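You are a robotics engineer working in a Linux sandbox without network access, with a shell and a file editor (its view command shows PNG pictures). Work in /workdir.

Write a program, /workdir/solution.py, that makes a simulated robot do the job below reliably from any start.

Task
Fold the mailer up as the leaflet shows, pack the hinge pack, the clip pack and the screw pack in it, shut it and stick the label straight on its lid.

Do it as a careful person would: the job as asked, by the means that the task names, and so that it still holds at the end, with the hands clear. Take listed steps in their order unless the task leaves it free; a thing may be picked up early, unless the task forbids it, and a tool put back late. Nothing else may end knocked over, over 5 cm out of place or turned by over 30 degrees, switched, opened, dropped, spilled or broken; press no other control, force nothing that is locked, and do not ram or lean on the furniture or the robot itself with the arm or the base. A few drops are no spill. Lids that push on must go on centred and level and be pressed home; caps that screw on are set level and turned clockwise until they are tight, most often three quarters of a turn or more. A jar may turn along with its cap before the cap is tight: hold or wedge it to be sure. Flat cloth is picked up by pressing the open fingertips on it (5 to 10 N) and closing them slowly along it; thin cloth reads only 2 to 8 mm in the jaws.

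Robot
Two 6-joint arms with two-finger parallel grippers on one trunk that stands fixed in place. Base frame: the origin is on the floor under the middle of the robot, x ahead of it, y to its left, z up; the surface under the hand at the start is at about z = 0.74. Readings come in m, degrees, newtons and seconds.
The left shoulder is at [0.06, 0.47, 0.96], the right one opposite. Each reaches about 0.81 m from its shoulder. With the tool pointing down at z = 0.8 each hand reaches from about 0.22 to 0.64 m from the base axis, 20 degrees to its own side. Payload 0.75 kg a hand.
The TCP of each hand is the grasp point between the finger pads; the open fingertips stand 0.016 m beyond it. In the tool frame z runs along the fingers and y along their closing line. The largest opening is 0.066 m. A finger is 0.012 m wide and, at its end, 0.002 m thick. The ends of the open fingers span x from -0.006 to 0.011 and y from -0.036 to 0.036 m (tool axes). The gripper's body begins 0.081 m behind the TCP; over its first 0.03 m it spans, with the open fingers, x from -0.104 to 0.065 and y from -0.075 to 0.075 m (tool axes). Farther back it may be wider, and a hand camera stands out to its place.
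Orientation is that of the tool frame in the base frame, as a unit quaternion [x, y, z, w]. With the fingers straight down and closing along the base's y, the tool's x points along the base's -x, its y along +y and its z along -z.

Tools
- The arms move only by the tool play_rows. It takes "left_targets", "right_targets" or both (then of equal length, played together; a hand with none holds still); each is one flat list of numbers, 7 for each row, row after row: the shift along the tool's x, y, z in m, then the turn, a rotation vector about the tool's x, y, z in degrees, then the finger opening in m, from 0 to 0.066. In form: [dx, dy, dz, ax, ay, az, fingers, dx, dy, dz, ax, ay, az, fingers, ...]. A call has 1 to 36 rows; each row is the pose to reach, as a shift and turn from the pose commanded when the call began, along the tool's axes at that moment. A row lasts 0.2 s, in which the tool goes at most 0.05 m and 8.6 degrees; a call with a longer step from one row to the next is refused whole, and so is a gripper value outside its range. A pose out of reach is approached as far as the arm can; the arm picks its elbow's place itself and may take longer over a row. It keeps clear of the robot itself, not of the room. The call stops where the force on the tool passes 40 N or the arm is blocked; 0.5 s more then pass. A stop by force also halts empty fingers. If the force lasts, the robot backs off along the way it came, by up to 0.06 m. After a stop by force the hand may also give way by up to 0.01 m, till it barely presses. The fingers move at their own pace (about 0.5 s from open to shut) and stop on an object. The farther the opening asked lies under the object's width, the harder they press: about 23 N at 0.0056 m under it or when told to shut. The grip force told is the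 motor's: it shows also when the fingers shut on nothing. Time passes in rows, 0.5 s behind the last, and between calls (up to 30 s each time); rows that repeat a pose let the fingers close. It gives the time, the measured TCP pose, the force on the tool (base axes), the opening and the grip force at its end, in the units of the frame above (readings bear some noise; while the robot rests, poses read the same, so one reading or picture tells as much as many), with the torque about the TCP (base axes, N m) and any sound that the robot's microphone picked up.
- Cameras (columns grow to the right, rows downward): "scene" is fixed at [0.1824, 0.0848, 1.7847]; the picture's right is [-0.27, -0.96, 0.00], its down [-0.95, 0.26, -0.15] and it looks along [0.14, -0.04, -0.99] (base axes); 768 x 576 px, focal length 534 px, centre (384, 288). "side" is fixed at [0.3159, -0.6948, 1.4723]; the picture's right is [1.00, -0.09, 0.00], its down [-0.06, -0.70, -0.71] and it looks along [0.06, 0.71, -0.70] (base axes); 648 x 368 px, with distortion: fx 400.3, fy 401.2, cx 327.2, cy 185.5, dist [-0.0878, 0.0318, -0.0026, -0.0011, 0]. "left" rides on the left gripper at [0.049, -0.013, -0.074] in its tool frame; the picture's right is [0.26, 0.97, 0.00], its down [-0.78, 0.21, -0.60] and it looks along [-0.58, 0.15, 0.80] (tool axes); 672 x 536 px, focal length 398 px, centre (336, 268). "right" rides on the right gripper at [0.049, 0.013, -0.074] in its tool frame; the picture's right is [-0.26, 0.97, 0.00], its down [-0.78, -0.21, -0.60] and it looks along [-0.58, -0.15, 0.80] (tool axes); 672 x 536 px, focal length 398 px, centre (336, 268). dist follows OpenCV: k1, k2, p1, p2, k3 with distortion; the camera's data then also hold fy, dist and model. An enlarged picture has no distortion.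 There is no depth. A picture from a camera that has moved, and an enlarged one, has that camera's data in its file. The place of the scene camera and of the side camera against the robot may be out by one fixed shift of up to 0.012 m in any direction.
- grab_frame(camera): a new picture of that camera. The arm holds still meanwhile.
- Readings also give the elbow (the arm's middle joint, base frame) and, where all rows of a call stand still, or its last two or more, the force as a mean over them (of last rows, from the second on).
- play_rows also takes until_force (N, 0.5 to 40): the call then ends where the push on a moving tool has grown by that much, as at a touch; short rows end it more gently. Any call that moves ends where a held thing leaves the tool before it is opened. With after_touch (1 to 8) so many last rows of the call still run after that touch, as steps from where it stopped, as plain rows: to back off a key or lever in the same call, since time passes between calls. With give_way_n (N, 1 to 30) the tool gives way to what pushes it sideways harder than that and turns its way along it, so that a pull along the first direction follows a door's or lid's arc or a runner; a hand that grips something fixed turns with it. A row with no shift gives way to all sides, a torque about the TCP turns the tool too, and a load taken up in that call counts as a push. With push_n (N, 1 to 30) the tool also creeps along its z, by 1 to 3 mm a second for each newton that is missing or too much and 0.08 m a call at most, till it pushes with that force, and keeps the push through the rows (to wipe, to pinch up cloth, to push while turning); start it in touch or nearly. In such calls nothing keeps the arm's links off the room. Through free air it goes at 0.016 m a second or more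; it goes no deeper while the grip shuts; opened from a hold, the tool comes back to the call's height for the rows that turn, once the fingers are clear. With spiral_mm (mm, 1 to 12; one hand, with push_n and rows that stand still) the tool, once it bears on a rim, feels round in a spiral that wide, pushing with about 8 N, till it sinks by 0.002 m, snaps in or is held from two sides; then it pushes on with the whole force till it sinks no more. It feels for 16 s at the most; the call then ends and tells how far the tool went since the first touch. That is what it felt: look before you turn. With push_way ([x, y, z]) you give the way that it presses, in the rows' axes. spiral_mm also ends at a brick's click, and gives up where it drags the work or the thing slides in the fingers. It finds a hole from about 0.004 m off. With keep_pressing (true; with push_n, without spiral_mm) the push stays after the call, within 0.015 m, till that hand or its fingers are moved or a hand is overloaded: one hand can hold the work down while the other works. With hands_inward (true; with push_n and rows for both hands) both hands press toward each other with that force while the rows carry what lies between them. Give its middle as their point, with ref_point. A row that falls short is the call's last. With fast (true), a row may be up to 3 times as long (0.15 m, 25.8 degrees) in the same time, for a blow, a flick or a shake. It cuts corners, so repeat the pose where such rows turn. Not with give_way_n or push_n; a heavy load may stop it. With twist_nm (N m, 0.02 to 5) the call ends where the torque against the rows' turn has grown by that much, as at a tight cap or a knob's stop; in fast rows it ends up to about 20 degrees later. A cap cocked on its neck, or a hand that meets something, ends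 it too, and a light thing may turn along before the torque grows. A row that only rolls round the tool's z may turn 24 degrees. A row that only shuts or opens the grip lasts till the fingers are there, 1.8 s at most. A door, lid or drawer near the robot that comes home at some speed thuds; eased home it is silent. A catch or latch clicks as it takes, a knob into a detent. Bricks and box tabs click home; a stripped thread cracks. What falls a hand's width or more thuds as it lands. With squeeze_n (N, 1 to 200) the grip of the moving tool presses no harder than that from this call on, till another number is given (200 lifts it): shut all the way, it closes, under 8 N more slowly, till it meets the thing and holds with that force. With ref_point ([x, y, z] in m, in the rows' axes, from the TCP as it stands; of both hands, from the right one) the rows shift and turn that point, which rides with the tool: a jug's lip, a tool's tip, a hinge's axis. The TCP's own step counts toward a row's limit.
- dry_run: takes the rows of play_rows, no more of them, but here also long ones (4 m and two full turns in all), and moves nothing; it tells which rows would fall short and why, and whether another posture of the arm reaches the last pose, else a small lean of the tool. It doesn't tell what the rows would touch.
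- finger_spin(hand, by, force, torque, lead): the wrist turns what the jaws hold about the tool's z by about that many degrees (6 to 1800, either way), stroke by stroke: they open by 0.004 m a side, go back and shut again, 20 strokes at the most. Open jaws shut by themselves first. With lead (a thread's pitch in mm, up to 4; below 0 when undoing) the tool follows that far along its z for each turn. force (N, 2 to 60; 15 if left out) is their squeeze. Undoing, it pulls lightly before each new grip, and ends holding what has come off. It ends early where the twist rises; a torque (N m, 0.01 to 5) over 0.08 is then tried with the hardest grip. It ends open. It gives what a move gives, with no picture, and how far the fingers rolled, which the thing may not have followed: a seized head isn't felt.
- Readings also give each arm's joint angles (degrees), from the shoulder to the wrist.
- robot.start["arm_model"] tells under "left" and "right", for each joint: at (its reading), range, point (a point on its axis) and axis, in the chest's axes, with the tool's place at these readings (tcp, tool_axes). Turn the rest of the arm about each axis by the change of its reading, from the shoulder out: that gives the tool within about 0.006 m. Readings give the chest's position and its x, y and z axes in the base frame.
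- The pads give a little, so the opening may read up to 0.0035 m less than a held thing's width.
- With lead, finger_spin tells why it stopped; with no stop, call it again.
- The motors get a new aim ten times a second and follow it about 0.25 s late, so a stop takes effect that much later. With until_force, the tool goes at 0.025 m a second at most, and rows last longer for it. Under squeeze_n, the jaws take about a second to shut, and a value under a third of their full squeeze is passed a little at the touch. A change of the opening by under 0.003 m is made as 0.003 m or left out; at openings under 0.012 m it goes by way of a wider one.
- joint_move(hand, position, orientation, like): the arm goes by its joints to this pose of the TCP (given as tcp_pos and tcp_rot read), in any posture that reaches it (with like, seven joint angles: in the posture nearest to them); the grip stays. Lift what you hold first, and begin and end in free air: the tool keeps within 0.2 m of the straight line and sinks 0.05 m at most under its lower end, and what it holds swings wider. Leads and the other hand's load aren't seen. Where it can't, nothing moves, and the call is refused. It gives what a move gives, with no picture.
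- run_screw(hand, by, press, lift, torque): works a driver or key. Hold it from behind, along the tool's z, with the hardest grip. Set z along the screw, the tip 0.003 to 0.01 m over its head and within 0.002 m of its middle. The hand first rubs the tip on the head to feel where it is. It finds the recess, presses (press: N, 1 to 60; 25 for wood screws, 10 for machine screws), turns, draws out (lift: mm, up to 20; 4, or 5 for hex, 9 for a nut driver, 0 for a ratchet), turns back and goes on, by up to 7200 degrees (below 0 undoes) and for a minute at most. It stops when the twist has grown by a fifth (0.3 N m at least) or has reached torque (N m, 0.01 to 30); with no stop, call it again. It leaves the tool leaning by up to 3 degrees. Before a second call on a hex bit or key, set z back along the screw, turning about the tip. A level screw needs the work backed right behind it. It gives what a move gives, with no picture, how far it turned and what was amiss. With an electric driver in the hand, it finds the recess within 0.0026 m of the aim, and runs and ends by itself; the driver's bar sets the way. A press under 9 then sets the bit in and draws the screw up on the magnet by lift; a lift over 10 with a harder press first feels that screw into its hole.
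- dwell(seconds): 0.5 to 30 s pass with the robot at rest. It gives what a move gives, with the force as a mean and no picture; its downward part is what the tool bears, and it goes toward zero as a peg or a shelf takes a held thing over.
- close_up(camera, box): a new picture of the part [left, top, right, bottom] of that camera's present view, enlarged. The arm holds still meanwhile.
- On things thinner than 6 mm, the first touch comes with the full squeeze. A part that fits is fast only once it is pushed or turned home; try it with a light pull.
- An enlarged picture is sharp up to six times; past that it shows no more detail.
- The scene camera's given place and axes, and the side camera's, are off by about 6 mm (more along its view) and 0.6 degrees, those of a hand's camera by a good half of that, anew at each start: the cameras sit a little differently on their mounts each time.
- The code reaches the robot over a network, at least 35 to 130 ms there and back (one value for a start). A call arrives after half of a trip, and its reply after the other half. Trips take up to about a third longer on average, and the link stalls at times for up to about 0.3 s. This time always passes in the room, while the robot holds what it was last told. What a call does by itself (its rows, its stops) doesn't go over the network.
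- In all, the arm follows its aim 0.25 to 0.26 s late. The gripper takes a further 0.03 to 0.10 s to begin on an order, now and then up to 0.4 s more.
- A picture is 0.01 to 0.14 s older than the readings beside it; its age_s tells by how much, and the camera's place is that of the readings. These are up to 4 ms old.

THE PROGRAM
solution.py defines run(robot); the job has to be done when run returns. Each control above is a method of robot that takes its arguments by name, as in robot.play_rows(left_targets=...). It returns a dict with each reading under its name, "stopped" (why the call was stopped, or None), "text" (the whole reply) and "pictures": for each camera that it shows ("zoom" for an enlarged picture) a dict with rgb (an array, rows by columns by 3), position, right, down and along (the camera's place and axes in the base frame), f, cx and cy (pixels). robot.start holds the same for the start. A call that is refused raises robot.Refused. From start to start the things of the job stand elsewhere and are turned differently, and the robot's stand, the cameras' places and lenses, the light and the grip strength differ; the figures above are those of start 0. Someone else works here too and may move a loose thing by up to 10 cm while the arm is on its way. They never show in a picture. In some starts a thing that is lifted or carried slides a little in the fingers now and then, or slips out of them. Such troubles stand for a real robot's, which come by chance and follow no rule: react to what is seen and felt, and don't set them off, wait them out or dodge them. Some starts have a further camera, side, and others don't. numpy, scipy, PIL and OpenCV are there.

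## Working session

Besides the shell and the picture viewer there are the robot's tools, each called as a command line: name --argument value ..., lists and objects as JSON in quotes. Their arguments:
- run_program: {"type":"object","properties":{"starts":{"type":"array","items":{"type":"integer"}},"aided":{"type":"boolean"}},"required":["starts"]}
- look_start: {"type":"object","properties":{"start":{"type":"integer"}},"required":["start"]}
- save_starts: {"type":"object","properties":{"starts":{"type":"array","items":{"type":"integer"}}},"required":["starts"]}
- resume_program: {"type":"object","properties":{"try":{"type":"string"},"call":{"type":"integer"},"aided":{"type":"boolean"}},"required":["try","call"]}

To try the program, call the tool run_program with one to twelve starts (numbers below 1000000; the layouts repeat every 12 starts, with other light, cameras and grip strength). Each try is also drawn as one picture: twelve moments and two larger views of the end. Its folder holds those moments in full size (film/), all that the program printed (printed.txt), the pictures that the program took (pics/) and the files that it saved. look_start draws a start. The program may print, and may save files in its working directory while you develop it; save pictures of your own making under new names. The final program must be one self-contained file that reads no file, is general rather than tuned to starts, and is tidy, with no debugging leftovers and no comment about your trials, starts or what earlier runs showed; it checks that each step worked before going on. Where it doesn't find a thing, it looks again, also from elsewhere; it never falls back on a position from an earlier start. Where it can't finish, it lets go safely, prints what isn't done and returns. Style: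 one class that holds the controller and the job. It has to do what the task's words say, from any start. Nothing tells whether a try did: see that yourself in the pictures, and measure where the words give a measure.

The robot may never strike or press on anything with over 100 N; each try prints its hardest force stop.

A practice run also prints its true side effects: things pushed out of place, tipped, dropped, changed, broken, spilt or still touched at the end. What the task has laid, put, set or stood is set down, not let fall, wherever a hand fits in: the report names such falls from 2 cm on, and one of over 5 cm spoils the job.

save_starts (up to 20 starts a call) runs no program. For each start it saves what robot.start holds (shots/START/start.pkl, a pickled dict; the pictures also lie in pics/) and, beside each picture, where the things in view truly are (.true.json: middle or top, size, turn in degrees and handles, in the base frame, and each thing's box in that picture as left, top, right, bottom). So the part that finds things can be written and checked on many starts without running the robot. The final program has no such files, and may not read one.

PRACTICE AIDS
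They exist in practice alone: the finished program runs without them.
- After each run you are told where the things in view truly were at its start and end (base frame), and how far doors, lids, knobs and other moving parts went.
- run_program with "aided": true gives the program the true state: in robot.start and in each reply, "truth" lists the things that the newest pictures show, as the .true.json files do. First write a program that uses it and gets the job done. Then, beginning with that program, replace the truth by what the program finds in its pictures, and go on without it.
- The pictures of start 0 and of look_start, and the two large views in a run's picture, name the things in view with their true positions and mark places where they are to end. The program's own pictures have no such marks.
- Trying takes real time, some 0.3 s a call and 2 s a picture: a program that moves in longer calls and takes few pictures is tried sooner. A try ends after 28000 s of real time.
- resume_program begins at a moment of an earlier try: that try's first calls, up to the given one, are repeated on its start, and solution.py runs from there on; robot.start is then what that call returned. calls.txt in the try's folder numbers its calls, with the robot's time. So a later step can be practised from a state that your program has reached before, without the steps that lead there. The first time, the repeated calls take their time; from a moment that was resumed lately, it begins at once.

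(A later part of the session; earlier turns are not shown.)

```bash
cd /workdir && cat src/a_head.py
```

```text
"""Fold a roll-end mailer, pack three packs in it, shut it and label it."""
import re
from contextlib import suppress
from itertools import product

import cv2
import numpy as np
from scipy.ndimage import map_coordinates
from scipy.optimize import least_squares
from scipy.spatial.transform import Rotation

A = np.array
HANDS = ("left", "right")
SIDE = {"left": -1, "right": 1}     # the end of the mailer (sign of its x) that a hand serves
OTHER = {"left": "right", "right": "left"}

# Lengths are in mm and angles in degrees. The mailer's frame has its origin on the table
# under the middle of the floor, x along the long side and y towards the lid.
TABLE = 740.0
TIP = A([1.5, 0, 16])               # middle of the finger ends, in the tool frame
JOINT_MIN = A([-175, -104, 2, -175, -105, -175.0])
JOINT_MAX = A([175, 70, 178, 175, 126, 175.0])
STIFFNESS = A([43, 265, 227, 10.4, 37, 10.4])   # N m per radian
# How far out an arm may be: its joint zeros, its shoulder, the seat of its fingers and its camera's mount.
ARM_SPREAD = A([1, 0.7, 0.7, 3, 3, 4, 5, 5, 3, 2.5, 2.5, 2.5, 0.4, 0.4, 0.1, 4, 4, 4, 1, 1, 1])
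# A finger: half its width and its thickness at the end, and the slopes of its four faces.
FINGER = (4.92, 2.02, 0.09, 0.425, 0.35, 0.2)
# A hand as boxes, from its fingertips: three stretches of the shut fingers, rail, the two cameras, body.
HAND_BOXES = A([((-10, -9, -20), (8, 9, 0)), ((-20, -20, -50), (14, 20, -20)), ((-30, -36, -97), (20, 36, -50)),
                ((-35, -76, -125), (20, 76, -97)), ((30, -24, -112), (64, 24, -82)),
                ((-115, -22, -160), (-40, 22, -97)), ((-38, -32, -250), (38, 32, -125))])
HAND = A([point for box in HAND_BOXES
          for point in product(*(np.linspace(a, b, 2 + (b - a) // 20) for a, b in zip(*box)))])
# What stands round the work place: the edge of the robot's stand and the leaflet.
ROOM = A([(180, y, 833) for y in range(-600, 600, 15)]
         + [(615 + 0.45 * z, y, TABLE + z) for y in range(-300, 300, 20) for z in range(0, 260, 20)])
# Azimuth, pitch, roll and place of the right hand for calibration; the left hand mirrors them.
SURVEY = [(230, 80, 0, 160, 140, 70), (200, 50, 0, -40, 100, 110), (110, 60, -120, 180, -20, 150),
          (160, 80, 30, 160, -60, 80), (160, 40, 150, 220, -20, 150), (220, 40, 150, 140, 20, 150),
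          (140, 50, 120, -80, 160, 110), (110, 50, 0, 40, 20, 110)]
UP = A([0, 0, 1.0])
SET = 0.6                           # the share of a fold that a crease keeps when it is held a while
# Where the middle of the mailer's floor is brought: while it is flat, for its left end, for the rest, for the label.
HOME, LEFT_WORK, RIGHT_WORK, LABEL_WORK = A([(338, -15.0), (386, -15), (380, 40), (394, 40)])
# Each pack: its strongest colour and by how much at least, its size, and its place on the mailer's floor.
PACKS = {"hinge pack": (2, 0.18, (70, 42, 17), (46, 6)), "clip pack": (1, 0.16, (70, 36, 17), (-49, 6)),
         "screw pack": (0, 0.43, (55, 36, 17), (-3, 6))}
# Where no pack may lie, as middle and half size: where the mailer is folded, and where the left hand goes low.
WORK_AREAS = A([((430, 0), (140, 234)), ((385, 0), (50, 288))])
CUBE = A(list(product((-0.5, 0.5), (-0.5, 0.5), (0, 1))))
PACK_TOP = A(list(product(np.linspace(-0.5, 0.5, 6), np.linspace(-0.5, 0.5, 4), [1])))
# Points round the label with their outward normals; the height of its feeder; its place on the lid.
LABEL_RIM, LABEL_OUT = A([((side * 30, y, 0), (side, 0, 0)) for side in (-1, 1) for y in range(-39, 40, 3)]
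                         + [((x, end * 42.5, 0), (0, end, 0)) for end in (-1, 1)
                            for x in range(-27, 28, 3)]).swapaxes(0, 1)
FEEDER_HEIGHT = 75
LABEL_PLACE = A([20, 2, 56.5])


def turn(axis, angle):
    c, s = np.cos(np.radians(angle)), np.sin(np.radians(angle))
    return A({"x": [[1, 0, 0], [0, c, -s], [0, s, c]], "y": [[c, 0, s], [0, 1, 0], [-s, 0, c]],
              "z": [[c, -s, 0], [s, c, 0], [0, 0, 1]]}[axis])


def rotation(vector):
    return Rotation.from_rotvec(vector, degrees=True).as_matrix()


def rotvec(matrix):
    return Rotation.from_matrix(matrix).as_rotvec(degrees=True)


def norm(v):
    return np.linalg.norm(v, axis=-1)


def unit(v):
    return v / (norm(v)[..., None] + 1e-9)


def wrap(angle, period=360):
    return (angle + period / 2) % period - period / 2


def chain(hand, q):
    """Joint axes, joint points, fingertip place and tool axes for six joint angles."""
    m = SIDE[hand]
    shoulder = A([60, -470.0 * m, 960])
    r0 = turn("z", m * q[0])
    r1 = r0 @ turn("y", q[1])
    r2 = r1 @ turn("y", q[2])
    r3 = r2 @ turn("z", m * q[3])
    tool = r3 @ turn("y", q[4]) @ turn("z", m * q[5])
    elbow = shoulder + r1 @ A([60, 0, 300.0])
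    wrist = elbow + 300 * r2[:, 2]
    axes = A([[0, 0, m], r0[:, 1], r0[:, 1], m * r2[:, 2], r3[:, 1], m * tool[:, 2]])
    return axes, A([shoulder, shoulder, elbow, wrist, wrist, wrist]), wrist + tool @ (TIP + [0, 0, 200]), tool


def forward(hand, q):
    return chain(hand, q)[2:]


def inverse(hand, place, tool, bent=1):
    """The joint angles that put the fingertips there, with the wrist bent down (1) or up (-1), or None."""
    m = SIDE[hand]
    w = place - tool @ (TIP + [0, 0, 200]) - [60, -470.0 * m, 960]
    upper, out = np.hypot(60, 300), np.hypot(w[0], w[1])
    c = (w @ w - upper ** 2 - 300 ** 2) / (600 * upper)
    if abs(c) > 1:
        return None
    bend, kink = np.arccos(c), np.arctan2(60, 300)
    lean = np.arctan2(out, w[2]) - np.arctan2(300 * np.sin(bend), upper + 300 * np.cos(bend))
    q0, q1, q2 = np.degrees([np.arctan2(w[1], w[0]), lean - kink, bend + kink])
    r = (turn("z", q0) @ turn("y", q1 + q2)).T @ tool
    q3, q5 = np.degrees([np.arctan2(bent * r[1, 2], bent * r[0, 2]), np.arctan2(bent * r[2, 1], -bent * r[2, 0])])
    q = A([m * q0, q1, q2, m * q3, bent * np.degrees(np.arccos(np.clip(r[2, 2], -1, 1))), m * q5])
    return q if (q >= JOINT_MIN).all() and (q <= JOINT_MAX).all() else None


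def yielding(hand, q, force):
    """Per joint: how far it yields to gravity and to the tool's push, and its friction band."""
    axes, points, tip, tool = chain(hand, q)
    shoulder, elbow, wrist = points[1:4]
    masses = [(1, 0.8, shoulder + 0.7 * (elbow - shoulder)), (2, 0.55, elbow + 0.6 * (wrist - elbow)),
              (4, 0.15, wrist + 45 * tool[:, 2]), (5, 0.59, wrist + tool @ A([-27, 0, 111]))]
    load = np.zeros(6)
    for last, mass, centre in masses:
        load[:last + 1] += (axes * np.cross(centre - points, [0, 0, -0.00981 * mass])).sum(1)[:last + 1]
    push = (axes * np.cross(tip - points, force / 1000)).sum(1)
    sag = A([0, 0.175, 0.183, 0.35, 0.22, 0]) * load
    band = A([0.27, 0.155, 0.122, 0.17, 0.17, 0.29]) + A([0, 0.091, 0.112, 0, 0, 0]) * abs(load)
    return sag - np.degrees(push / STIFFNESS), band


def pointing(azimuth, pitch, roll=0):
    """Tool axes that point at that azimuth and so far below level; at roll 0 the jaws close level."""
    return turn("z", azimuth) @ turn("y", 90 + pitch) @ turn("z", roll)


def clearance(points, place, tool, opening=0, laden=False):
    """How far a hand in this pose, with a pack in it if it is laden, stays from the nearest of these points."""
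    points = (points - place) @ tool
    wider = np.outer([1, 1, 1, 0, 0, 0, 0], [0, opening / 2, 0])
    wider[0] += laden * A([28, 0, 12])
    beyond = np.maximum(HAND_BOXES[:, 0] - wider - points[:, None], points[:, None] - HAND_BOXES[:, 1] - wider)
    return norm(beyond.clip(0)).min()


def posed(hand, place, azimuth, pitch, roll=0):
    """A place and tool axes given for the right hand, mirrored if it is the left one."""
    m = SIDE[hand]
    return A(place, float) * [m, 1, 1], pointing(90 + m * (azimuth - 90), pitch, m * roll)


# The die-cut blank: half its outline, and the slots in its floor.
HALF = [(0, -98), (6, -99.5), (10, -104), (11.5, -109), (95.5, -109), (95.5, -107.3), (119.5, -105.5),
        (145, -91.5), (145, -60.5), (140.5, -56.5), (98, -56.5), (98, -54), (104, -55.3), (153.3, -55.3),
        (153.3, -51.8), (160.5, -51.5), (212.7, -48.5), (212.7, -39), (215.7, -36.5), (215.7, -20),
        (212.7, -17.5), (212.7, 17.5), (215.7, 20), (215.7, 36.5), (212.7, 39), (212.7, 48.5), (160.5, 51.5),
        (153.3, 51.8), (153.3, 55.3), (104, 55.3), (98, 54), (98, 56.5), (140.5, 56.5), (145, 60.5), (145, 91.5),
        (119.5, 105.5), (95.5, 107.3), (95.5, 109), (87.5, 109), (87.5, 111), (99, 114), (108, 120.5),
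        (116.5, 130), (126, 143), (132.7, 155), (132.7, 190.5), (87.5, 206), (87.5, 213), (82, 213), (82, 238),
        (80.5, 246), (75.5, 253.5), (68.5, 258.5), (60, 260.5), (0, 260.5)]
OUTLINE = A(HALF + [(-x, y) for x, y in HALF[-2:0:-1]])
SLOTS = [A([(x - 2.2, y - 11), (x - 2.2, y + 11), (x + 2.2, y + 11), (x + 2.2, y - 11)])
         for x in (-91.3, 91.3) for y in (-28, 28)]


# The panels of the right half: parent, a point of the crease, the way outward from it, and the outline.
SHAPES = {
    "floor": (None, (0, 0), (0, 0), [(98, -54), (98, 54)]),
    "front": ("floor", (0, -54), (0, -1), [(0, -98), (6, -99.5), (11.5, -109), (95.5, -109), (95.5, -54)]),
    "back": ("floor", (0, 54), (0, 1), [(95.5, 54), (95.5, 109)]),
    "lid": ("back", (0, 109), (0, 1), [(87.5, 109), (87.5, 213)]),
    "tuck": ("lid", (0, 213), (0, 1), [(82, 213), (82, 238), (80.5, 246), (75.5, 253.5), (68.5, 258.5), (60, 260.5)]),
    "front ear": ("front", (95.5, 0), (1, 0), [(95.5, -107.3), (119.5, -105.5), (145, -91.5), (145, -60.5),
                                               (140.5, -56.5), (95.5, -56.5)]),
    "back ear": ("back", (95.5, 0), (1, 0), [(95.5, 56.5), (140.5, 56.5), (145, 60.5), (145, 91.5), (119.5, 105.5),
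                                             (95.5, 107.3)]),
    "wing": ("lid", (87.5, 0), (1, 0), [(87.5, 111), (99, 114), (108, 120.5), (116.5, 130), (126, 143), (132.7, 155),
                                        (132.7, 190.5), (87.5, 206)]),
    "outer": ("floor", (98, 0), (1, 0), [(98, -55), (153.3, -55.3), (153.3, 55.3), (98, 55)]),
    "top": ("outer", (153.3, 0), (1, 0), [(153.3, -51.8), (160.3, -51.5), (160.3, 51.5), (153.3, 51.8)]),
    "inner": ("top", (160.3, 0), (1, 0), [(160.3, -51.5), (212.7, -48.5), (212.7, 48.5), (160.3, 51.5)]),
}


def flat_panels():
    """Each panel's parent, hinge point, way outward and outline; side panels go by (name, side)."""
    found = {}
    for name, (parent, point, outward, outline) in SHAPES.items():
        for side in ((-1, 1) if outward[0] else (0,)):
            key, flip = ((name, side), [side, 1]) if side else (name, [1, 1])
            shape = A(outline) * flip if side else np.vstack([outline, A(outline)[::-1] * [-1, 1]])
            hinge = np.r_[A(point) * flip, 1.5]
            found[key] = (parent if parent in found else (parent, side), hinge, A(outward) * flip, shape)
    return found


def depth_in(shape, point):
    """How far a point lies inside a polygon; outside it is below zero."""
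    return cv2.pointPolygonTest(shape.astype(np.float32), tuple(point), True)


def dots(shape, pitch):
    """Points that cover a polygon."""
    low, high = shape.min(0), shape.max(0)
    grid = product(*(np.linspace(a, b, 2 + int((b - a) / pitch)) for a, b in zip(low, high)))
    return A([*shape, *(p for p in grid if depth_in(shape, p) > -1)])


PANELS = flat_panels()
# The cut edges of each panel, as pairs of points in the middle of the card's thickness.
CUTS = {key: A([[(*a, 1.5), (*b, 1.5)] for a, b in zip(shape, np.roll(shape, -1, 0))
                if norm(b - a) > 4 and depth_in(OUTLINE, (a + b) / 2) < 1.5]).reshape(-1, 2, 3)
        for key, (*_, shape) in PANELS.items()}
DOTS = {key: dots(shape, 12) for key, (*_, shape) in PANELS.items()}
# Points round each panel: the panel's number, the place on the flat blank and the way along the rim.
RIM_PANEL, RIM, RIM_ALONG = map(A, zip(*(
    (k, [*point, 1.5], [*unit(b - a), 0]) for k, (*_, shape) in enumerate(PANELS.values())
    for a, b in zip(shape, np.roll(shape, -1, 0)) for point in np.linspace(a, b, 1 + round(norm(b - a) / 5))[1:-1])))
# How the outer wall, top and inner wall of a side may stand, from flat to locked.
SIDE_STATES = [(0, 0, 0), (0, 0, 25), (0, 20, 10), (20, 30, 10), (35, 38, 15), (50, 5, 0), (50, 38, 10), (50, 42, 20),
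               (50, 46, 40), (50, 46, 65), (65, 50, 20), (65, 50, 60), (90, 90, 90)]
# How lid and tuck flap may stand once the flap is creased, from upright to shut.
LID_STATES = [{"lid": lid, "tuck": 64 if lid < 66 else 88} for lid in range(0, 91, 3)]


def side_folds(side, angles):
    return {(name, side): float(angle) for name, angle in zip(("outer", "top", "inner"), angles)}


def panels(folds):
    """Axes, shift and flat outline of each panel for these crease angles."""
    found = {}
    for key, (parent, hinge, outward, shape) in PANELS.items():
        axes, shift = found.get(parent, (np.eye(3), np.zeros(3)))[:2]
        fold = turn("y", -outward[0] * folds.get(key, 0)) if outward[0] else turn("x", outward[1] * folds.get(key, 0))
        found[key] = (axes @ fold, shift + axes @ (hinge - fold @ hinge), shape)
    return found


def spot(folds, panel, x, y, z=1.5):
    """Where a point of the flat blank comes to lie."""
    axes, shift, _ = panels(folds)[panel]
    return axes @ [x, y, z] + shift


# Strokes of the right hand that fold a panel; the left hand mirrors them. Each row: the crease's angle; the
# point that the finger touches, as on the flat blank; azimuth, pitch and roll of the hand; its opening; its push.
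PAGE = [(0, 104, 180, 9.7, 180, 36, 90, 66, 0), (10, 104.5, 179, 16, 173, 24, 72, 66, 0.8),
        (20, 105, 178, 18.5, 171, 16, 60, 66, 1.1), (50, 105, 178, 18.5, 172, 16, 35, 66, 1.1),
        (90, 105, 178, 18.5, 168, 16, 10, 66, 1.1)]
BACK = [(40, 80, 185, 3, 187, 8, 45, 0, 1), (70, 80, 185, 5, 200, 10, 30, 0, 1), (90, 80, 185, 5, 205, 15, 20, 0, 1),
        (130, 80, 185, 6, 203, 35, 0, 0, 1), (170, 80, 185, 7, 198, 55, 0, 0, 1)]
BACK_LOW = [(70, 70, 122, -3, 207, 27, 40, 0, 1.7), (95, 70, 122, -2.5, 217, 33, 40, 0, 1.7),
            (125, 70, 122, -2, 226, 36, 40, 0, 1.7), (152, 70, 122, -1.5, 226, 38, 40, 0, 1.9)]
BACK_HOLD = posed("right", (166, -4, 5), 163, 52)       # on a slant the wrist rolls till both fingers bear
FRONT = [(20, -25, -97, -14.5, 135, 76, 135, 66, 2.3), (50, -25, -92, -7, 135, 76, 135, 66, 2.3),
         (75, -25, -91, 0, 135, 76, 135, 66, 2.8), (90, -25, -92, 0, 132, 72, 126, 66, 3.2),
         (125, -25, -93, 0, 130, 64, 112, 66, 3.2), (160, -25, -94, 0, 130, 62, 106, 66, 3.4)]
EARS = {"front ear": [(0, 133, -81, -3, 178, 42, 120, 0, 0.9), (45, 133, -81, -2.5, 170, 41, 120, 0, 0.9),
                      (90, 133, -81, -2.5, 169, 40, 112, 0, 0.9), (120, 133, -81, -2.5, 175, 41, 100, 0, 0.9),
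                      (150, 133, -81, -2.5, 184, 42, 110, 0, 0.9)],
        "back ear": [(0, 133, 81, -3, 202, 42, 100, 0, 0.9), (30, 133, 81, -2.5, 186, 37, 100, 0, 0.9),
                     (60, 133, 81, -2.5, 164, 34, 100, 0, 0.9), (90, 133, 81, -2.5, 161, 33, 92, 0, 0.9),
                     (120, 133, 81, -2.5, 160, 34, 80, 0, 0.9), (150, 133, 81, -2.5, 152, 35, 80, 0, 0.9)]}
WING = [(0, 121, 148, -3, 208, 22, -90, 0, 2.1), (30, 121, 148, -2.5, 200, 22, -90, 0, 2.1),
        (90, 121, 148, -2.5, 180, 22, -90, 0, 1.8), (145, 121, 149, -2.5, 160, 22, -90, 0, 1.5),
        (170, 121, 150, -2.5, 149, 22, -90, 0, 1.4)]
NUDGE = {"back": BACK_LOW, "front": [(0, 76, -100, -3, 90, 75, 0, 0, 0.6)]}
# A side is pushed just beyond its inner crease, so that the two creases below take the fold.
OUTER = [(0, 197, -12, 1, 192, 36, -90, 66, 0), (35, 170, -12, 0, 192, 36, -90, 66, 1.1),
         (90, 170, -12, -0.5, 192, 36, -90, 66, 1.7)]
TOP = [(0, 170, -12, -0.5, 192, 36, -90, 66, 2.5), (15, 170, -12, -0.5, 192, 36, -90, 66, 4.2),
       (90, 170, -12, -1.5, 192, 40, -90, 66, 4.2)]
# Strokes that roll a side, in the plane across its creases. Each row: x and z of the upper finger; pitch and
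# opening of the hand; the push along x and z. ROLL_HIGH leads into ROLL; so does ROLL_LOW, for an inner wall
# that has been turned over before.
ROLL_HIGH = [(152, 100, 69, 46, 0, 0), (140, 67, 69, 46, 0, 0), (128, 67, 69, 46, -0.5, 0),
             (105, 72, 69, 46, -1.2, -0.3), (80, 69, 69, 46, -1.2, -0.8)]
ROLL_LOW = [(100, 120, 69, 66, 0, 0), (78, 64, 69, 66, 0, 0), (60, 65, 69, 66, -1.5, 0), (44, 68, 69, 66, -2.5, 0)]
ROLL = [(56, 65, 69, 46, -2.5, -1), (63, 57, 76, 37, -2.5, -2.5), (69, 51, 82, 30, -2.5, -4),
        (70, 44, 86, 29, -2, -4), (70, 30, 88, 29, -1.5, -4), (70, 12, 89, 29, -0.5, -4), (71, 12, 89, 28, 0, 0)]
PINCH = [(x, 12, 89, opening, 0, 0) for x, opening in ((78, 21), (83, 16), (87, 12), (89, 9), (89, 6))]
# The stroke that shuts the lid, with the far finger on the lid and the near one on the tuck flap. Each row: the
# lid's angle; y of the far finger, as on the flat blank; pitch and opening of the hand; the push along y and z.
TIP_LID = [(-7, 198, 97, 66, 0, 0), (15, 198, 97, 66, -1.3, -0.4), (40, 198, 97, 66, -1, -1.2),
           (60, 198, 95, 66, -0.7, -2), (78, 198, 90, 66, -0.3, -2.5)]
STRADDLE = [(60, 198, 95, 66, -0.3, -0.6), (38, 200, 99, 66, 0, 0), (32, 184, 103, 66, 0, 0),
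            (46, 176, 102, 66, -0.2, -0.3)]
PRESS_LID = [(74, 176, 66, 41, 0.3, -6), (79, 176, 80, 41, 0, -7), (82, 176, 82, 58, 0, -5), (90, 176, 82, 58, 0, -14)]


def blank_edges():
    """Points on the blank's plain edges, their outward normals, and which of them belong to slots."""
    points, normals, slot = [], [], []
    for k, polygon in enumerate([OUTLINE] + SLOTS):
        for a, b in zip(polygon, np.roll(polygon, -1, 0)):
            length, (x, y) = norm(b - a), abs(a + b) / 2
            if length < 8 or x > 214 or (97 < x < 146 and 53 < y < 58):
                continue
            t = (b - a) / length
            for u in np.linspace(2, length - 2, max(2, int(length / 4))):
                points.append([*(a + t * u), 3])
                normals.append([t[1], -t[0], 0])
                slot.append(k > 0)
    return A(points), A(normals), A(slot)


EDGE, EDGE_OUT, EDGE_SLOT = blank_edges()


class View:
    """A picture with its pinhole camera: axes (right, down, along as columns) and place."""

    def __init__(self, picture, cast=1):
        self.rgb, self.hand, self.cast = picture["rgb"], None, cast
        self.f, self.centre = picture["f"], A([picture["cx"], picture["cy"]])
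        u, _, v = np.linalg.svd(np.c_[picture["right"], picture["down"], picture["along"]])
        self.axes, self.place = u @ v, 1000 * A(picture["position"], float)
        self.soft = cv2.GaussianBlur(self.rgb.astype(np.float32), (0, 0), 0.7) / cast

    def pixel(self, points):
        q = (points - self.place) @ self.axes
        return self.centre + self.f * q[..., :2] / np.maximum(q[..., 2:], 1.0)

    def point(self, pixels, height):
        """Where the rays through these pixels meet a level plane."""
        ray = np.concatenate([(pixels - self.centre) / self.f, np.ones_like(pixels[..., :1])], -1) @ self.axes.T
        return self.place + ray * (height - self.place[2]) / ray[..., 2:]

    def holds(self, pixels, margin=4):
        return ((pixels > margin) & (pixels < A(self.rgb.shape[1::-1]) - margin)).all(-1)

    def edges(self, image, points, along, outward, reach, hidden=None, ridge=False):
        """Seeks the sharpest fall of `image` across each edge point, or its ridge, within `reach` pixels.

        Gives the pixels found, the edge normals in the picture and the size of the fall."""
        at = self.pixel(points)
        t = self.pixel(points + along) - at
        n = np.c_[t[:, 1], -t[:, 0]] / (norm(t)[:, None] + 1e-9)
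        n *= np.sign(((self.pixel(points + outward) - at) * n).sum(1))[:, None]
        steps = np.arange(-reach - 2, reach + 2.01, 0.5)
        where = (at[:, None] + n[:, None] * steps[:, None] - 0.5).transpose(2, 0, 1)[::-1]
        value = map_coordinates(image, where, order=1, mode="nearest")
        fall, steps = value[:, 2:-2] if ridge else value[:, :-4] - value[:, 4:], steps[2:-2]
        if hidden is not None:
            fall *= map_coordinates(hidden, where, order=0, mode="nearest")[:, 2:-2] == 0
        j = np.argmax(fall[:, 1:-1] * (1 - 0.3 * (steps[1:-1] / (reach + 1)) ** 2), 1) + 1
        before, peak, after = (fall[np.arange(len(j)), j + k] for k in (-1, 0, 1))
        shift = steps[j] + 0.5 * np.clip((before - after) / (2 * (before - 2 * peak + after) - 1e-9), -1, 1)
        return at + n * shift[:, None], n, peak * (self.holds(at) & (abs(shift) < reach))


class Trouble(Exception):
    """A step could not be done."""
```

```bash
cd /workdir && cat src/e_fold.py
```

```text
    # ------------------------------------------------------------------ ways of folding
    def give(self, h, way):
        """How many mm the fingertips yield to each newton along that way."""
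        axes, points, tip, _ = chain(h, self.goal[h])
        levers = np.cross(axes, tip - points) @ turn("z", self.yaw) @ way
        return (levers ** 2 / STIFFNESS).sum() / 1000

    def swing(self, h, stops, within=1.5, most=5):
        """Follows stops along a flap's arc, then pushes on along it till the fingertips are at the last one."""
        self.go(h, *stops, step=10)
        way, push, more = unit(stops[-1][0] - stops[-2][0]), self.push[h], 0
        for _ in range(5):
            short = -self.lag(h) @ way
            if abs(short) < within or not -1.5 < more < most:
                break
            more = np.clip(more + 0.8 * short / self.give(h, way), -1.5, most)
            print('  more', round(short, 1), round(more, 1))
            self.go(h, (None, None, None, push + more * way), (None,))

    def stroke(self, h, panel, keys, angle, push=1):
        """The stop of a stroke at that angle of the panel's crease."""
        keys = A(keys, float)
        x, y, z, azimuth, pitch, roll, opening, force = (np.interp(angle, keys[:, 0], column) for column in keys.T[1:])
        point, tool = posed(h, (x, y, z), azimuth, pitch, roll)
        axes, shift, _ = panels({**self.folds, panel: angle})[panel]
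        across = tool[:, 1] * np.sign(tool[2, 1])
        return axes @ point + shift + opening / 2 * across, tool, opening, push * force * axes[:, 2]

    def fold(self, h, panel, keys, start, end, step=5):
        """Takes a panel from its rest to that angle, holds it while the crease sets and lets it spring back."""
        self.swing(h, [self.stroke(h, panel, keys, a, np.clip((a - start) / 30, 0, 1))
                       for a in np.linspace(start, end, 2 + int((end - start) / step))])
        self.call("dwell", seconds=9)
        self.show('held', h); self.ang()
        rest = SET * end
        self.go(h, *[self.stroke(h, panel, keys, a, max(0, a - rest) / (end - rest))
                     for a in np.arange(end, rest - 15, -8)], step=15)
        self.folds[panel] = rest
        if panel in ("front", "back") and end > 140:        # the flat ears were bent back on the side walls
            self.folds.update({(panel + " ear", side): -20.0 for side in (-1, 1)})

    def push_over(self, h, panel, keys, end, lead, step=5):
        """Folds a panel with shut fingers that come up behind it from `lead` away."""
        start = self.folds[panel] - 4
        place, tool, _, push = self.stroke(h, panel, keys, start)
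        place = place - lead * unit(push)
        self.fly(**{h: (place - 70 * tool[:, 2], tool, 0)})
        self.go(h, (place,), step=20)
        self.settle(h, within=2.5)
        self.fold(h, panel, keys, start, end, step)
        self.back_off(h, 70)

    def crank(self, h, edge, tool, radius, angle, force, lift, aside=0):
        """Lifts a flat flap by its edge: the lower pad is pushed against it and takes it along on its arc.

        Tells how much higher than planned the pad got."""
        across = tool[:, 1] * np.sign(tool[2, 1])
        edge, inward = edge + 33 * across, unit(across * [1, 1, 0])
        self.fly(**{h: (edge - 9 * inward + 30 * UP, tool, 66)})
        self.go(h, (edge - 9 * inward + 6 * UP,), step=13)
        self.settle(h, within=1.2)
        self.go(h, (edge - 8 * inward,), (None, None, None, -4 * UP), step=3)
        foot = edge + self.lag(h)[2] * UP
        self.go(h, *[(foot - 8 * (1 - u) * inward, None, None, 3 * u * inward - 1.5 * UP)
                     for u in (0.25, 0.5, 0.75, 1)])
        if self.lag(h) @ inward < -3:       # the tip has stuck on the table
            self.go(h, (foot + UP, None, None, 2 * inward), (None,), (foot,))
        self.go(h, (None, None, None, 3 * inward - 5 * UP), (None,))
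        self.go(h, (None, None, None, force * (inward + aside) - 4 * UP), (None, None, None, force * (inward + aside)))
        met, top, stops = self.lag(h) @ inward, np.radians(angle), []
        if met > 9:
            raise Trouble("the finger missed a flap's edge")
        for a in np.r_[1.5 / radius, np.linspace(3 / radius, top, int(radius * top / 2.5))]:
            radial, along = np.cos(a) * inward - np.sin(a) * UP, np.cos(a) * UP + np.sin(a) * inward
            stops.append((foot + (max(met, 0) + radius) * inward - radius * radial, None, None,
                          force * min(1, 1.75 - 1.2 * a / top) * (radial + aside) + lift * min(4 * a, 1) * along))
        self.swing(h, stops, within=3, most=2.5)
        print('crank', force, (foot - edge)[2].round(1), round(met, 1), self.lag(h))
        beyond = self.lag(h)[2]
        self.go(h, (None, None, None, 0 * UP), (self.aim(h)[0] * UP + (edge - 9 * inward) * [1, 1, 0],), step=15)
        return beyond

    def slip_under(self, h, place, tool, length):
        """Feels for the table and takes the lower finger that far inward under a raised edge, to that place."""
        start = place + [length * SIDE[h], 0, 0]
        self.fly(**{h: (start + [7 * SIDE[h], 0, 21], tool, 66)})
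        self.go(h, (start + 7 * UP,), step=15)
        self.settle(h, within=1.5)
        self.go(h, (start,), (None, None, None, -3 * UP), step=4)
        clear = (self.lag(h)[2] + 2) * UP       # a tip that rubs on the table digs in
        self.go(h, (start + clear, None, None, 0 * UP), (place + clear, None, None, [-SIDE[h], 0, 0]), step=4)

    def back_off(self, h, length=60):
        """Draws a hand back along its fingers."""
        place, tool = self.aim(h)
        self.go(h, (None, None, None, 0 * UP), (place - length * tool[:, 2],))

    # ------------------------------------------------------------------ the walls
    def lift_back(self, attempt):
        """Gets a finger under the left wing and turns lid and back wall up like a page."""
        if attempt == 2 or not self.folds["wing", -1]:
            self.press(22, right=(A([70, 180, 3.0]), pointing(170, 60)))
            beyond = self.crank("left", *posed("left", (132.7, 180, 0), 180, 82, 90), 45, 34, 4.5, 1.3)
            self.folds["wing", -1] = 14
            self.release("right")
            if beyond > 5.5:        # a wing that keeps too much of its fold would be in the side wall's way
                place, tool = posed("left", (120, 175, 6), 180, 80)
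                self.fly(left=(place + 45 * UP, tool, 0))
                self.go("left", (place + 18 * UP,), (place, None, None, -2 * UP), *[(None,)] * 20, step=6)
                self.ang('flattened')
                self.release("left")
        self.press(22, right=(A([25, -16, 6.0]), pointing(110, 55), 66))
        self.ang('cranked', 'left')
        place, tool = self.stroke("left", "back", PAGE, 0)[:2]
        self.slip_under("left", place + [-3, 0, -9], tool, 26)
        self.ang('under', 'left')
        self.fold("left", "back", PAGE, 0, 88)
        self.back_off("left")
        self.release("right")

    def crease_back(self, attempt):
        """Pushes the raised lid over from behind, so that the back wall is left standing."""
        self.press(22 - attempt, right=(*BACK_HOLD, 66))
        if self.folds["back"] < 66:
            self.push_over("left", "back", BACK, 128, 7)
        self.push_over("left", "back", BACK_LOW, 151 + 2 * min(attempt, 2), 8)
        self.release("right")

    def raise_front(self):
        """Lifts the front wall by its edge if it lies flat, and pushes it over so that it is left standing."""
        self.press(22, right=(A([71, 22, 3.0]), pointing(174, 45, 93)))
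        if self.folds["front"] < 15:
            self.crank("left", *posed("left", (-57, -109, 0), 90, 79, 90), 55, 45, 6.5, 2.4, A([0.1, 0, 0]))
            self.folds["front"] = 22
            self.ang('cranked')
        start = max(24, self.folds["front"] - 7)
        place, tool = self.stroke("left", "front", FRONT, start)[:2]
        self.fly(left=(place + [0, -13, 45], tool, 66))
        self.go("left", (place + [0, -13, 0],), step=15)
        self.settle("left")
        self.go("left", (place,), step=5)
        self.fold("left", "front", FRONT, start, 152 + 4 * (start > 66))
        self.go("left", (self.aim("left")[0] + [0, -5, 50],))
        self.release("right", up=15)

    def fold_ears(self, h, attempt):
        """Pushes the ears of one end in, low down where their walls give least."""
        for name in EARS:
            ear = name, SIDE[h]
            if self.folds[ear] <= 72:
                self.push_over(h, ear, EARS[name], 149 + 4 * attempt, 10 if self.folds[ear] > 10 else 24, 8)

    def nudge(self, h, wall):
        """Pushes a wall upright again; folding an ear leans it outward."""
        stops = [self.stroke(h, wall, NUDGE[wall], angle, 0.5) for angle in range(62, 101, 4)]
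        place, tool = stops[0][:2]
        self.fly(**{h: (place - 60 * tool[:, 2], tool, 0)})
        self.go(h, *stops, (None,), (None,), step=15)
        self.show('nudged', h); self.ang()
        self.go(h, *[(*stop[:3], 0 * UP) for stop in stops[-3::-2]], step=15)
        self.back_off(h)

    def clear_wing(self, h):
        """Presses a bent wing flat between the fingers and leans the lid back, out of the rising side's way."""
        def stop(angle, before=0, short=0):
            place, tool = posed(h, (74, -before, 96), 192, 25)
            lean = turn("x", angle - 90)
            return lean @ (place - short * tool[:, 2]) + [0, 54, 1.5], lean @ tool

        back = self.folds["back"]
        self.fly(**{h: (*stop(back, 16, 90), 66)})
        self.go(h, stop(back, 16), (*stop(back), 42), (None, None, 0), (None,), step=15, squeeze_n=20)
        self.ang('flat')
        self.go(h, stop(72), step=6)
        self.call("dwell", seconds=9)
        self.ang('flat')
        self.go(h, (None, None, 60), (None,), stop(72, 10, 90))
        self.ang('flattened')

    def side_stops(self, h, keys):
        """The stops of a stroke across a side's creases."""
        stops = []
        for x, z, pitch, opening, push_x, push_z in keys:
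            place, tool = posed(h, (x, -17, z), 180, pitch, -90)
            tool = turn("x", 5) @ tool
            stops.append((place + opening / 2 * tool[:, 1] * np.sign(SIDE[h] * tool[0, 1]), tool, opening,
                          A([SIDE[h] * push_x, 0, push_z])))
        return stops

    def clear_of_feeder(self, start, place, tool):
        """The first place for the mailer, from there leftward, where the right hand in that pose clears the feeder."""
        for where in start + np.outer(range(0, 81, 10), [0, 1]):
            if clearance((self.room - [*where, self.table]) @ turn("z", -90), place, tool, 66) > 24:
                break
        print('aside', where)
        return where

    def side_turn(self, h):
        """How far the three creases of a side have turned its inner wall."""
        return sum(self.folds[key] for key in side_folds(SIDE[h], SIDE_STATES[0]))

    def raise_side(self, h, attempt):
        """Gets a finger under a side, stands it up and turns its top over the ears, so that both creases are set."""
        outer, top, _ = side_folds(SIDE[h], SIDE_STATES[0])
        in_the_way = self.folds["wing", SIDE[h]] > min(18, 2.3 * (89 - self.folds["back"]))
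        if not self.locked and (in_the_way or attempt):
            print('clear wing')
            self.clear_wing(h)
        if self.side_turn(h) < 22:
            self.crank(h, *posed(h, (212.7, -8, 0), 180, 82, -90), 59, 45, 4 + min(attempt, 2) / 2, 1.1)
        self.ang('cranked')
        self.slip_under(h, *self.stroke(h, outer, OUTER, 0)[:2], 30)
        self.ang('under')
        self.go(h, *[self.stroke(h, outer, OUTER, angle) for angle in range(5, 91, 5)])
        self.ang('upright')
        self.folds[outer] = 90
        for angles in ((0, 12, 24, 36), (46, 56, 66, 76, 86)):
            self.swing(h, [self.stroke(h, top, TOP, angle) for angle in angles])
            self.ang('top')
        self.call("dwell", seconds=5)
        self.go(h, *[self.stroke(h, top, TOP, angle, 0) for angle in (70, 45)])
        self.go(h, (self.aim(h)[0] + [20 * SIDE[h], 0, 50],), step=15)
        self.folds.update(side_folds(SIDE[h], (50, 42, 18)))

    def roll_side(self, h, again):
        """Turns the inner wall over and down, and pinches it to the outer wall till its tabs are over the slots."""
        tip = spot(self.folds, ("inner", SIDE[h]), 212.7 * SIDE[h], 0)
        stops = self.side_stops(h, (ROLL_LOW if again and tip[2] < 78 and abs(tip[0]) < 100 else ROLL_HIGH) + ROLL)
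        print('tip', tip)
        self.fly(**{h: stops[0][:3]})
        self.go(h, *stops[1:-4], step=7)
        self.ang('rolled')
        self.go(h, *stops[-4:], step=4)
        self.ang('down')
        for stop in self.side_stops(h, PINCH):
            self.go(h, stop, (None,), squeeze_n=20)
        self.ang('pinched')
        self.go(h, (None, None, 0), (None,), squeeze_n=5)
        self.go(h, (None, None, 0, -16 * UP), *[(None,)] * 5)
        self.ang('pushed')
        self.go(h, (None, None, None, 0 * UP), (None,), (None, None, 30), (None,), (self.aim(h)[0] + 70 * UP,))
        self.folds.update({(name, SIDE[h]): 90.0 for name in ("front ear", "back ear", "outer", "top", "inner")})

    def lock_side(self, h, force):
        """Presses on a rolled wall so that its tabs click into the floor."""
        place, tool = posed(h, (93, -14, 60), 180, 80, -90)
        self.fly(**{h: (place + 22 * UP, turn("x", 5) @ tool, 0)})
        self.go(h, (place + 10 * UP,))
        self.settle(h, within=1.2)
        self.go(h, (place,), (place - 2 * UP, None, None, -force * UP), *[(None,)] * 4, step=4)
        self.ang('locked')
        self.release(h, up=60)

    def close_side(self, h, attempt):
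        """Rolls a raised side over the ears and locks it; if its two tabs weren't heard, it is pressed once more."""
        standing = self.folds["outer", SIDE[h]] > 80
        self.locked.discard(SIDE[h])
        if not standing:
            self.clicks = 0
            for wall in NUDGE:
                if not self.locked or self.folds[wall] <= 84:
                    self.nudge(h, wall)
            self.roll_side(h, attempt > 0)
        self.lock_side(h, 20 if standing else 15)
        print('clicks', self.clicks)
        if standing or self.clicks >= 2:
            self.locked.add(SIDE[h])
            self.press_top(h)       # this takes the tabs all the way into their slots
            self.ang('seated')
            self.release(h)
```

```bash
cd /workdir && cat src/i_job.py src/z_run.py src/c_see.py
```

```text
    # ------------------------------------------------------------------ the job
    def achieve(self, what, where, step, done, *doubtful, holder=None, tries=4):
        """Does a step, with the mailer at that place and held down, till a look at it shows that it has worked."""
        def held_step():
            self.bring(where)
            if holder:
                self.hold_end(holder)
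                self.ang('held', holder)
            step(attempt)
            if holder:
                self.release(holder, up=max(40, 85 - self.aim(holder)[0][2]))

        self.todo = what
        for attempt in self.attempts(what, tries):
            self.venture(held_step)
            self.look(*doubtful)
            if done():
                return
        raise Trouble(f"{tries} tries did not do it")

    def fold_end(self, h, where, roomy):
        """Folds the ears of one end in, raises its side wall at the roomy place and rolls it over them."""
        side = SIDE[h]
        ears, outer = [(name, side) for name in EARS], ("outer", side)
        self.achieve(f"the {h} ears", where, lambda attempt: self.fold_ears(h, attempt),
                     lambda: all(self.folds[ear] > 72 for ear in ears), *ears, "front", "back", ("wing", side),
                     holder=OTHER[h])
        self.achieve(f"the {h} side wall", roomy, lambda attempt: self.raise_side(h, attempt),
                     lambda: self.folds[outer] > 42 and self.side_turn(h) > 75, outer, holder=OTHER[h])
        self.achieve(f"the {h} inner wall", where, lambda attempt: self.close_side(h, attempt),
                     lambda: side in self.locked and self.folds[outer] > 80, outer, holder=OTHER[h])
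        self.folds.update(side_folds(side, SIDE_STATES[-1]), front=90.0, back=89.0)

    def fold_tray(self):
        self.achieve("raising the lid", HOME, self.lift_back, lambda: self.folds["back"] > 25, "back")
        self.achieve("the front wall", LEFT_WORK, lambda _: self.raise_front(),
                     lambda: self.folds["front"] > 84, "front", tries=6)
        self.achieve("the back wall", self.clear_of_feeder(LEFT_WORK, *BACK_HOLD), self.crease_back,
                     lambda: self.folds["back"] > 85.5, "back")
        self.fold_end("left", LEFT_WORK, LEFT_WORK)
        place, tool = self.stroke("right", ("outer", 1), OUTER, 0)[:2]
        self.fold_end("right", RIGHT_WORK, self.clear_of_feeder(RIGHT_WORK, place + [30, 0, 0], tool))

    def pack(self, name):
        def done():
            self.locate(name)
            return name in self.laid and self.stowed(name)

        self.locate(name)
        self.achieve(f"the {name}", RIGHT_WORK, lambda _: self.stow("left", name), done, tries=6)

    def shut(self):
        self.achieve("the tuck flap", RIGHT_WORK, lambda attempt: self.crease_tuck("left", 116 + 5 * attempt),
                     lambda: self.look_aside("tuck", 45, 170, 50) > 50, holder="right")
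        for h in HANDS:
            self.achieve(f"the {h} wing", RIGHT_WORK, lambda attempt: self.crease_wing(h, 170 + 2 * attempt),
                         lambda: self.folds["wing", SIDE[h]] > 78, ("wing", SIDE[h]))
        self.achieve("shutting the lid", RIGHT_WORK, lambda attempt: self.shut_lid("left", attempt),
                     self.lid_is_shut, "lid")

    def work(self):
        self.get_ready()
        self.view_room()
        self.make_room()
        self.fold_tray()
        for name in PACKS:
            self.pack(name)
        self.shut()
        self.achieve("the label", LABEL_WORK, lambda _: self.stick_label(), self.labelled)
        self.achieve("pressing the label down", LABEL_WORK, lambda _: self.dab_label("left"), self.lid_is_shut)
        self.park(*HANDS)

    def finish(self):
        """Does the job; where it cannot be finished, lets go and tells what is left."""
        try:
            self.work()
        except Trouble as trouble:
            print(f"Not done: {self.todo} and all that follows ({trouble}).")
            self.let_go()
            with suppress(Trouble):
                self.park(*HANDS)
        else:
            print("The mailer is folded, packed, shut and labelled.")


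def run(robot):
    Job(robot).finish()
    # ------------------------------------------------------------------ seeing the folded mailer
    def placed(self, state):
        """Axes, shift and flat outline of each panel in the base frame."""
        frame, origin = turn("z", state["yaw"]), A([state["x"], state["y"], self.table])
        return {key: (frame @ axes, origin + frame @ shift, shape)
                for key, (axes, shift, shape) in panels(state).items()}

    def sketch(self, view, state):
        """The mailer as a view from above would show it: 1 on its faces and 2 on cut edges that face up."""
        image, parts = np.zeros(view.rgb.shape[:2], np.uint8), []
        for key, (axes, shift, shape) in self.placed(state).items():
            face = shape @ axes[:, :2].T + shift
            cuts = CUTS[key] @ axes.T + shift
            along = cuts[:, 1] - cuts[:, 0]
            upward = np.cross(along, axes[:, 2]) / norm(along)[:, None]
            upward *= np.sign(((cuts[:, 0] - face.mean(0)) * upward).sum(1))[:, None]
            parts.append((face[:, 2].max(), [face, face + 3 * axes[:, 2]], cuts[upward[:, 2] > 0.6]))
        for _, faces, cuts in sorted(parts, key=lambda part: part[0]):
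            for face in np.round(16 * view.pixel(A(faces)) - 8).astype(np.int32):
                cv2.fillPoly(image, [face], 1, shift=4)
            cv2.polylines(image, np.round(16 * view.pixel(cuts) - 8).astype(np.int32), False, 2, 2, shift=4)
        return image

    def hidden(self, view):
        """The part of a view that the arms hide."""
        if view.hand:
            return self.finger_mask(view, 7)
        mask = np.zeros(view.rgb.shape[:2], np.uint8)
        for h in HANDS:
            q = self.joints(h)
            (place, tool), links = self.true_pose(h, q), chain(h, q + self.zero[h])[1][1:4]
            wider = np.outer([1, 1, 1, 0, 0, 0, 0], [0, self.opening(h) / 2, 0]) + 5
            parts = [place + A(list(product(*zip(low - more, high + more)))) @ tool.T
                     for (low, high), more in zip(HAND_BOXES, wider)]
            parts += [(ends[:, None] + 110 * (CUBE - UP / 2)).reshape(-1, 3) for ends in (links[:2], links[1:])]
            for part in parts:
                cv2.fillConvexPoly(mask, cv2.convexHull(view.pixel(part).clip(-9999, 9999).astype(np.int32)), 1)
        return mask

    def evidence(self, view):
        """Per pixel: what speaks for a face of the card and for a cut edge; what is hidden; how brown it is."""
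        red, blue, hidden = view.soft[..., 0], view.soft[..., 2], self.hidden(view)
        ground = view.point(np.moveaxis(np.indices(red.shape)[::-1], 0, -1).astype(float), self.table)
        warmth = (red - blue) / (red + blue + 10)
        nearby = (abs(ground[..., :2] - [400, 0]) < [250, 480]).all(-1) | bool(view.hand)
        rough = (self.cardness(view.soft) > 0.5) & nearby
        if rough.mean() < 0.003:
            raise Trouble("the mailer is not to be seen")
        card, table = np.median(warmth[rough]), np.median(warmth[~rough])
        brown = (warmth - table) / (card - table)
        face = np.clip((brown - 0.68) / 0.3, -0.5, 0.5) * rough - 0.5 * ~rough
        grey = view.soft.mean(2)
        dashes = np.sqrt(cv2.cornerMinEigenVal(grey, 5).clip(0)) / (cv2.blur(grey, (7, 7)) + 25)
        return face * (hidden == 0), cv2.GaussianBlur(dashes, (0, 0), 1.2) * rough / 0.012, hidden, brown.clip(0, 1)

    def refine(self, view, evidence, state, expected, spread):
        """Draws the mailer's outline and cut edges onto those in the view; also gives the share of outline found."""
        (_, dashes, hidden, brown), keys = evidence, list(state)

        def rim(values, offset=0):
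            axes, shift, _ = zip(*self.placed(dict(zip(keys, values))).values())
            axes, shift = A(axes)[RIM_PANEL], A(shift)[RIM_PANEL]
            points = (axes @ (RIM + offset * UP)[..., None])[..., 0] + shift
            return points, (axes @ RIM_ALONG[..., None])[..., 0], axes[..., 2]

        def misfit(values):
            error = ((view.pixel(rim(values, offset)[0]) - at) * normal).sum(1)[good]
            return np.r_[np.arcsinh(error / leeway) / 2,
                         (values - [expected[k] for k in keys]) / [spread[k] for k in keys]]

        values = A([state[key] for key in keys])
        for reach in (9, 5, 3.5):
            image, (points, along, thick) = self.sketch(view, dict(zip(keys, values))), rim(values)
            across = unit(np.cross(along, points - view.place))
            drawn = [map_coordinates(image, view.pixel(points + k * across).T[::-1] - 0.5, order=0)
                     for k in (-2.8, 0, 2.8)]
            shown = map_coordinates(hidden, view.pixel(points).T[::-1] - 0.5, order=0) == 0
            outward = across * np.where(drawn[2] == 0, 1, -1)[:, None]
            cut, outline = drawn[1] == 2, (drawn[0] == 0) != (drawn[2] == 0)
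            offset = 1.5 * np.sign((thick * outward).sum(1))[:, None]
            edge = view.edges(brown, rim(values, offset)[0], along, outward, reach)
            offset *= ~cut[:, None]
            ridge = view.edges(dashes, points, along, outward, reach, ridge=True)
            at, normal, leeway = np.where(cut[:, None], ridge[0], edge[0]), edge[1], reach / 4
            good = np.where(cut, ridge[2] > 1.5, outline & (edge[2] > 0.13)) & shown
            values = least_squares(misfit, values, max_nfev=5).x
        return dict(zip(keys, values)), (edge[2] > 0.13)[outline & shown].sum() / ((outline & shown).sum() + 1)

    def fit(self, view, doubtful=()):
        """Fits the mailer's frame and creases to a view and tells how well; doubtful creases may be at any angle."""
        evidence = face, dashes, hidden, _ = self.evidence(view)
        cut = (np.maximum(face, 0) + np.minimum(dashes, 2.5) - 0.8) * (hidden == 0)
        area, creases = (norm(self.origin - view.place) / view.f) ** 2, self.folds
        state = expected = {"x": self.origin[0], "y": self.origin[1], "yaw": self.yaw, **creases}
        spread = {**dict.fromkeys(creases, 1.5), "front": 6, "back": 6, "x": 30, "y": 30, "yaw": 30}
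        choices = {key: [side_folds(key[1], angles) for angles in SIDE_STATES] if key[0] == "outer"
                   else LID_STATES if key == "lid"
                   else [{key: a} for a in np.arange(-30 if key[0] in EARS else 0, 120, 2.0)] for key in doubtful}
        spread.update({key: 30 for choice in choices.values() for key in choice[0]})
        if self.locked:             # a rolled side holds the walls upright
            spread.update(front=1.5, back=3)
            choices.update(front=[], back=[])

        def score(state):
            image = self.sketch(view, state)
            strain = sum(4 * abs(state[key] - angle) / spread[key] for key, angle in creases.items())
            return area * (face[image == 1].sum() + cut[image == 2].sum()) - strain

        for step in (8, 4, 4, 2):
            for key in (key for key in state if spread[key] > 2):
                changes = [{key: state[key] + way * step / (1 + (key == "yaw"))} for way in (0, -1, 1)]
                state = max(({**state, **change} for change in changes + choices.get(key, []) * (step > 2)), key=score)
        for side in (-1, 1):
            if state["outer", side] > 72:       # a side stands that steep only when it is rolled
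                state.update(side_folds(side, SIDE_STATES[-1]))
                creases.update(side_folds(side, SIDE_STATES[-1]))
                spread.update(side_folds(side, [1.5] * 3))
        expected = {key: state[key] if spread[key] > 6 else value for key, value in expected.items()}
        state, share = self.refine(view, evidence, state, expected, spread)
        self.origin, self.yaw = A([state.pop("x"), state.pop("y"), self.table]), state.pop("yaw")
        self.folds = {key: state[key] if spread[key] > 2 else angle for key, angle in creases.items()}
        return share

    def seek_mailer(self, about):
        """Finds the mailer, as far as it is folded, anywhere on the table and within a quarter turn of that yaw."""
        view = self.scene_view()
        face = self.evidence(view)[0]
        card = cv2.morphologyEx((face > 0).astype(np.uint8), cv2.MORPH_CLOSE, np.ones((5, 5), np.uint8))
        _, _, sizes, middles = cv2.connectedComponentsWithStats(card)
        seen, found = view.point(middles[1 + sizes[1:, 4].argmax()], self.table + 30), []
        for yaw in np.arange(-90, 90, 5.0) + about:
            state = {"x": seen[0], "y": seen[1], "yaw": yaw, **self.folds}
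            drawn = view.point(np.argwhere(self.sketch(view, state)).mean(0)[::-1], self.table + 30)
            state["x"], state["y"] = (2 * seen - drawn)[:2]
            gain = face[self.sketch(view, state) > 0].sum() * (1 - abs(yaw - about) / 1200)
            found.append((gain, state["x"], state["y"], wrap(yaw)))
        _, x, y, self.yaw = max(found)
        self.origin = A([x, y, self.table])

    def look(self, *doubtful):
        """Takes the hands away and measures the mailer anew; seeks it if it is not where it was."""
        self.park(*HANDS)
        folds, yaw, results = self.folds, self.yaw, []
        for about, self.folds, more in ((None, folds, ()), (yaw, folds, ()), (yaw, folds, ("front", "back")),
                                        (yaw, self.seen, ("front", "back")), (yaw + 180, folds, ())):
            if about is not None:
                self.seek_mailer(about)
            view = self.scene_view(self.world([0, 40, 30]), 600)
            results.append((self.fit(view, (*doubtful, *more)), self.origin, self.yaw, self.folds))
            if results[-1][0] > 0.75:
                break
        share, self.origin, self.yaw, self.folds = max(results, key=lambda result: result[0])
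        if share < 0.6:
            raise Trouble("the mailer is not as it should be")
        self.seen = dict(self.folds)

    def check_place(self):
        """Makes sure, past the hands, that the mailer still lies where it was."""
        known = origin, yaw, _ = self.origin, self.yaw, self.folds
        share = self.fit(self.scene_view(self.world([0, 40, 30]), 600))
        moved = share < 0.5 or norm(self.origin - origin) > 7 or abs(self.yaw - yaw) > 4
        self.origin, self.yaw, self.folds = known
        if moved:
            raise Trouble("the mailer has been moved")

    def view_room(self):
        """Notes the post bin and the label feeder as things to keep clear of."""
        view, inside = self.scene_view(), True
        for height in (35, 90):
            colours, grid = self.plan_view(view, self.table + height, 14)
            red, green, blue = np.moveaxis(colours, -1, 0)
            inside = inside & (green - blue > 0.55 * (green + 15)) & (red > 0.95 * green) & (grid[..., 0] > 520)
        rim = grid[cv2.morphologyEx(inside.astype(np.uint8), cv2.MORPH_OPEN, np.ones((2, 2), np.uint8)) > 0]
        x, y, _, yaw = self.find_label()[:4]
        feeder = A(list(product(range(-60, 61, 15), range(-20, 101, 15), [40, FEEDER_HEIGHT]))) @ turn("z", yaw).T
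        self.room = np.vstack([ROOM, feeder + [x, y, self.table]]
                              + [np.c_[rim, np.full(len(rim), self.table + height)] for height in (35, 90)])
```

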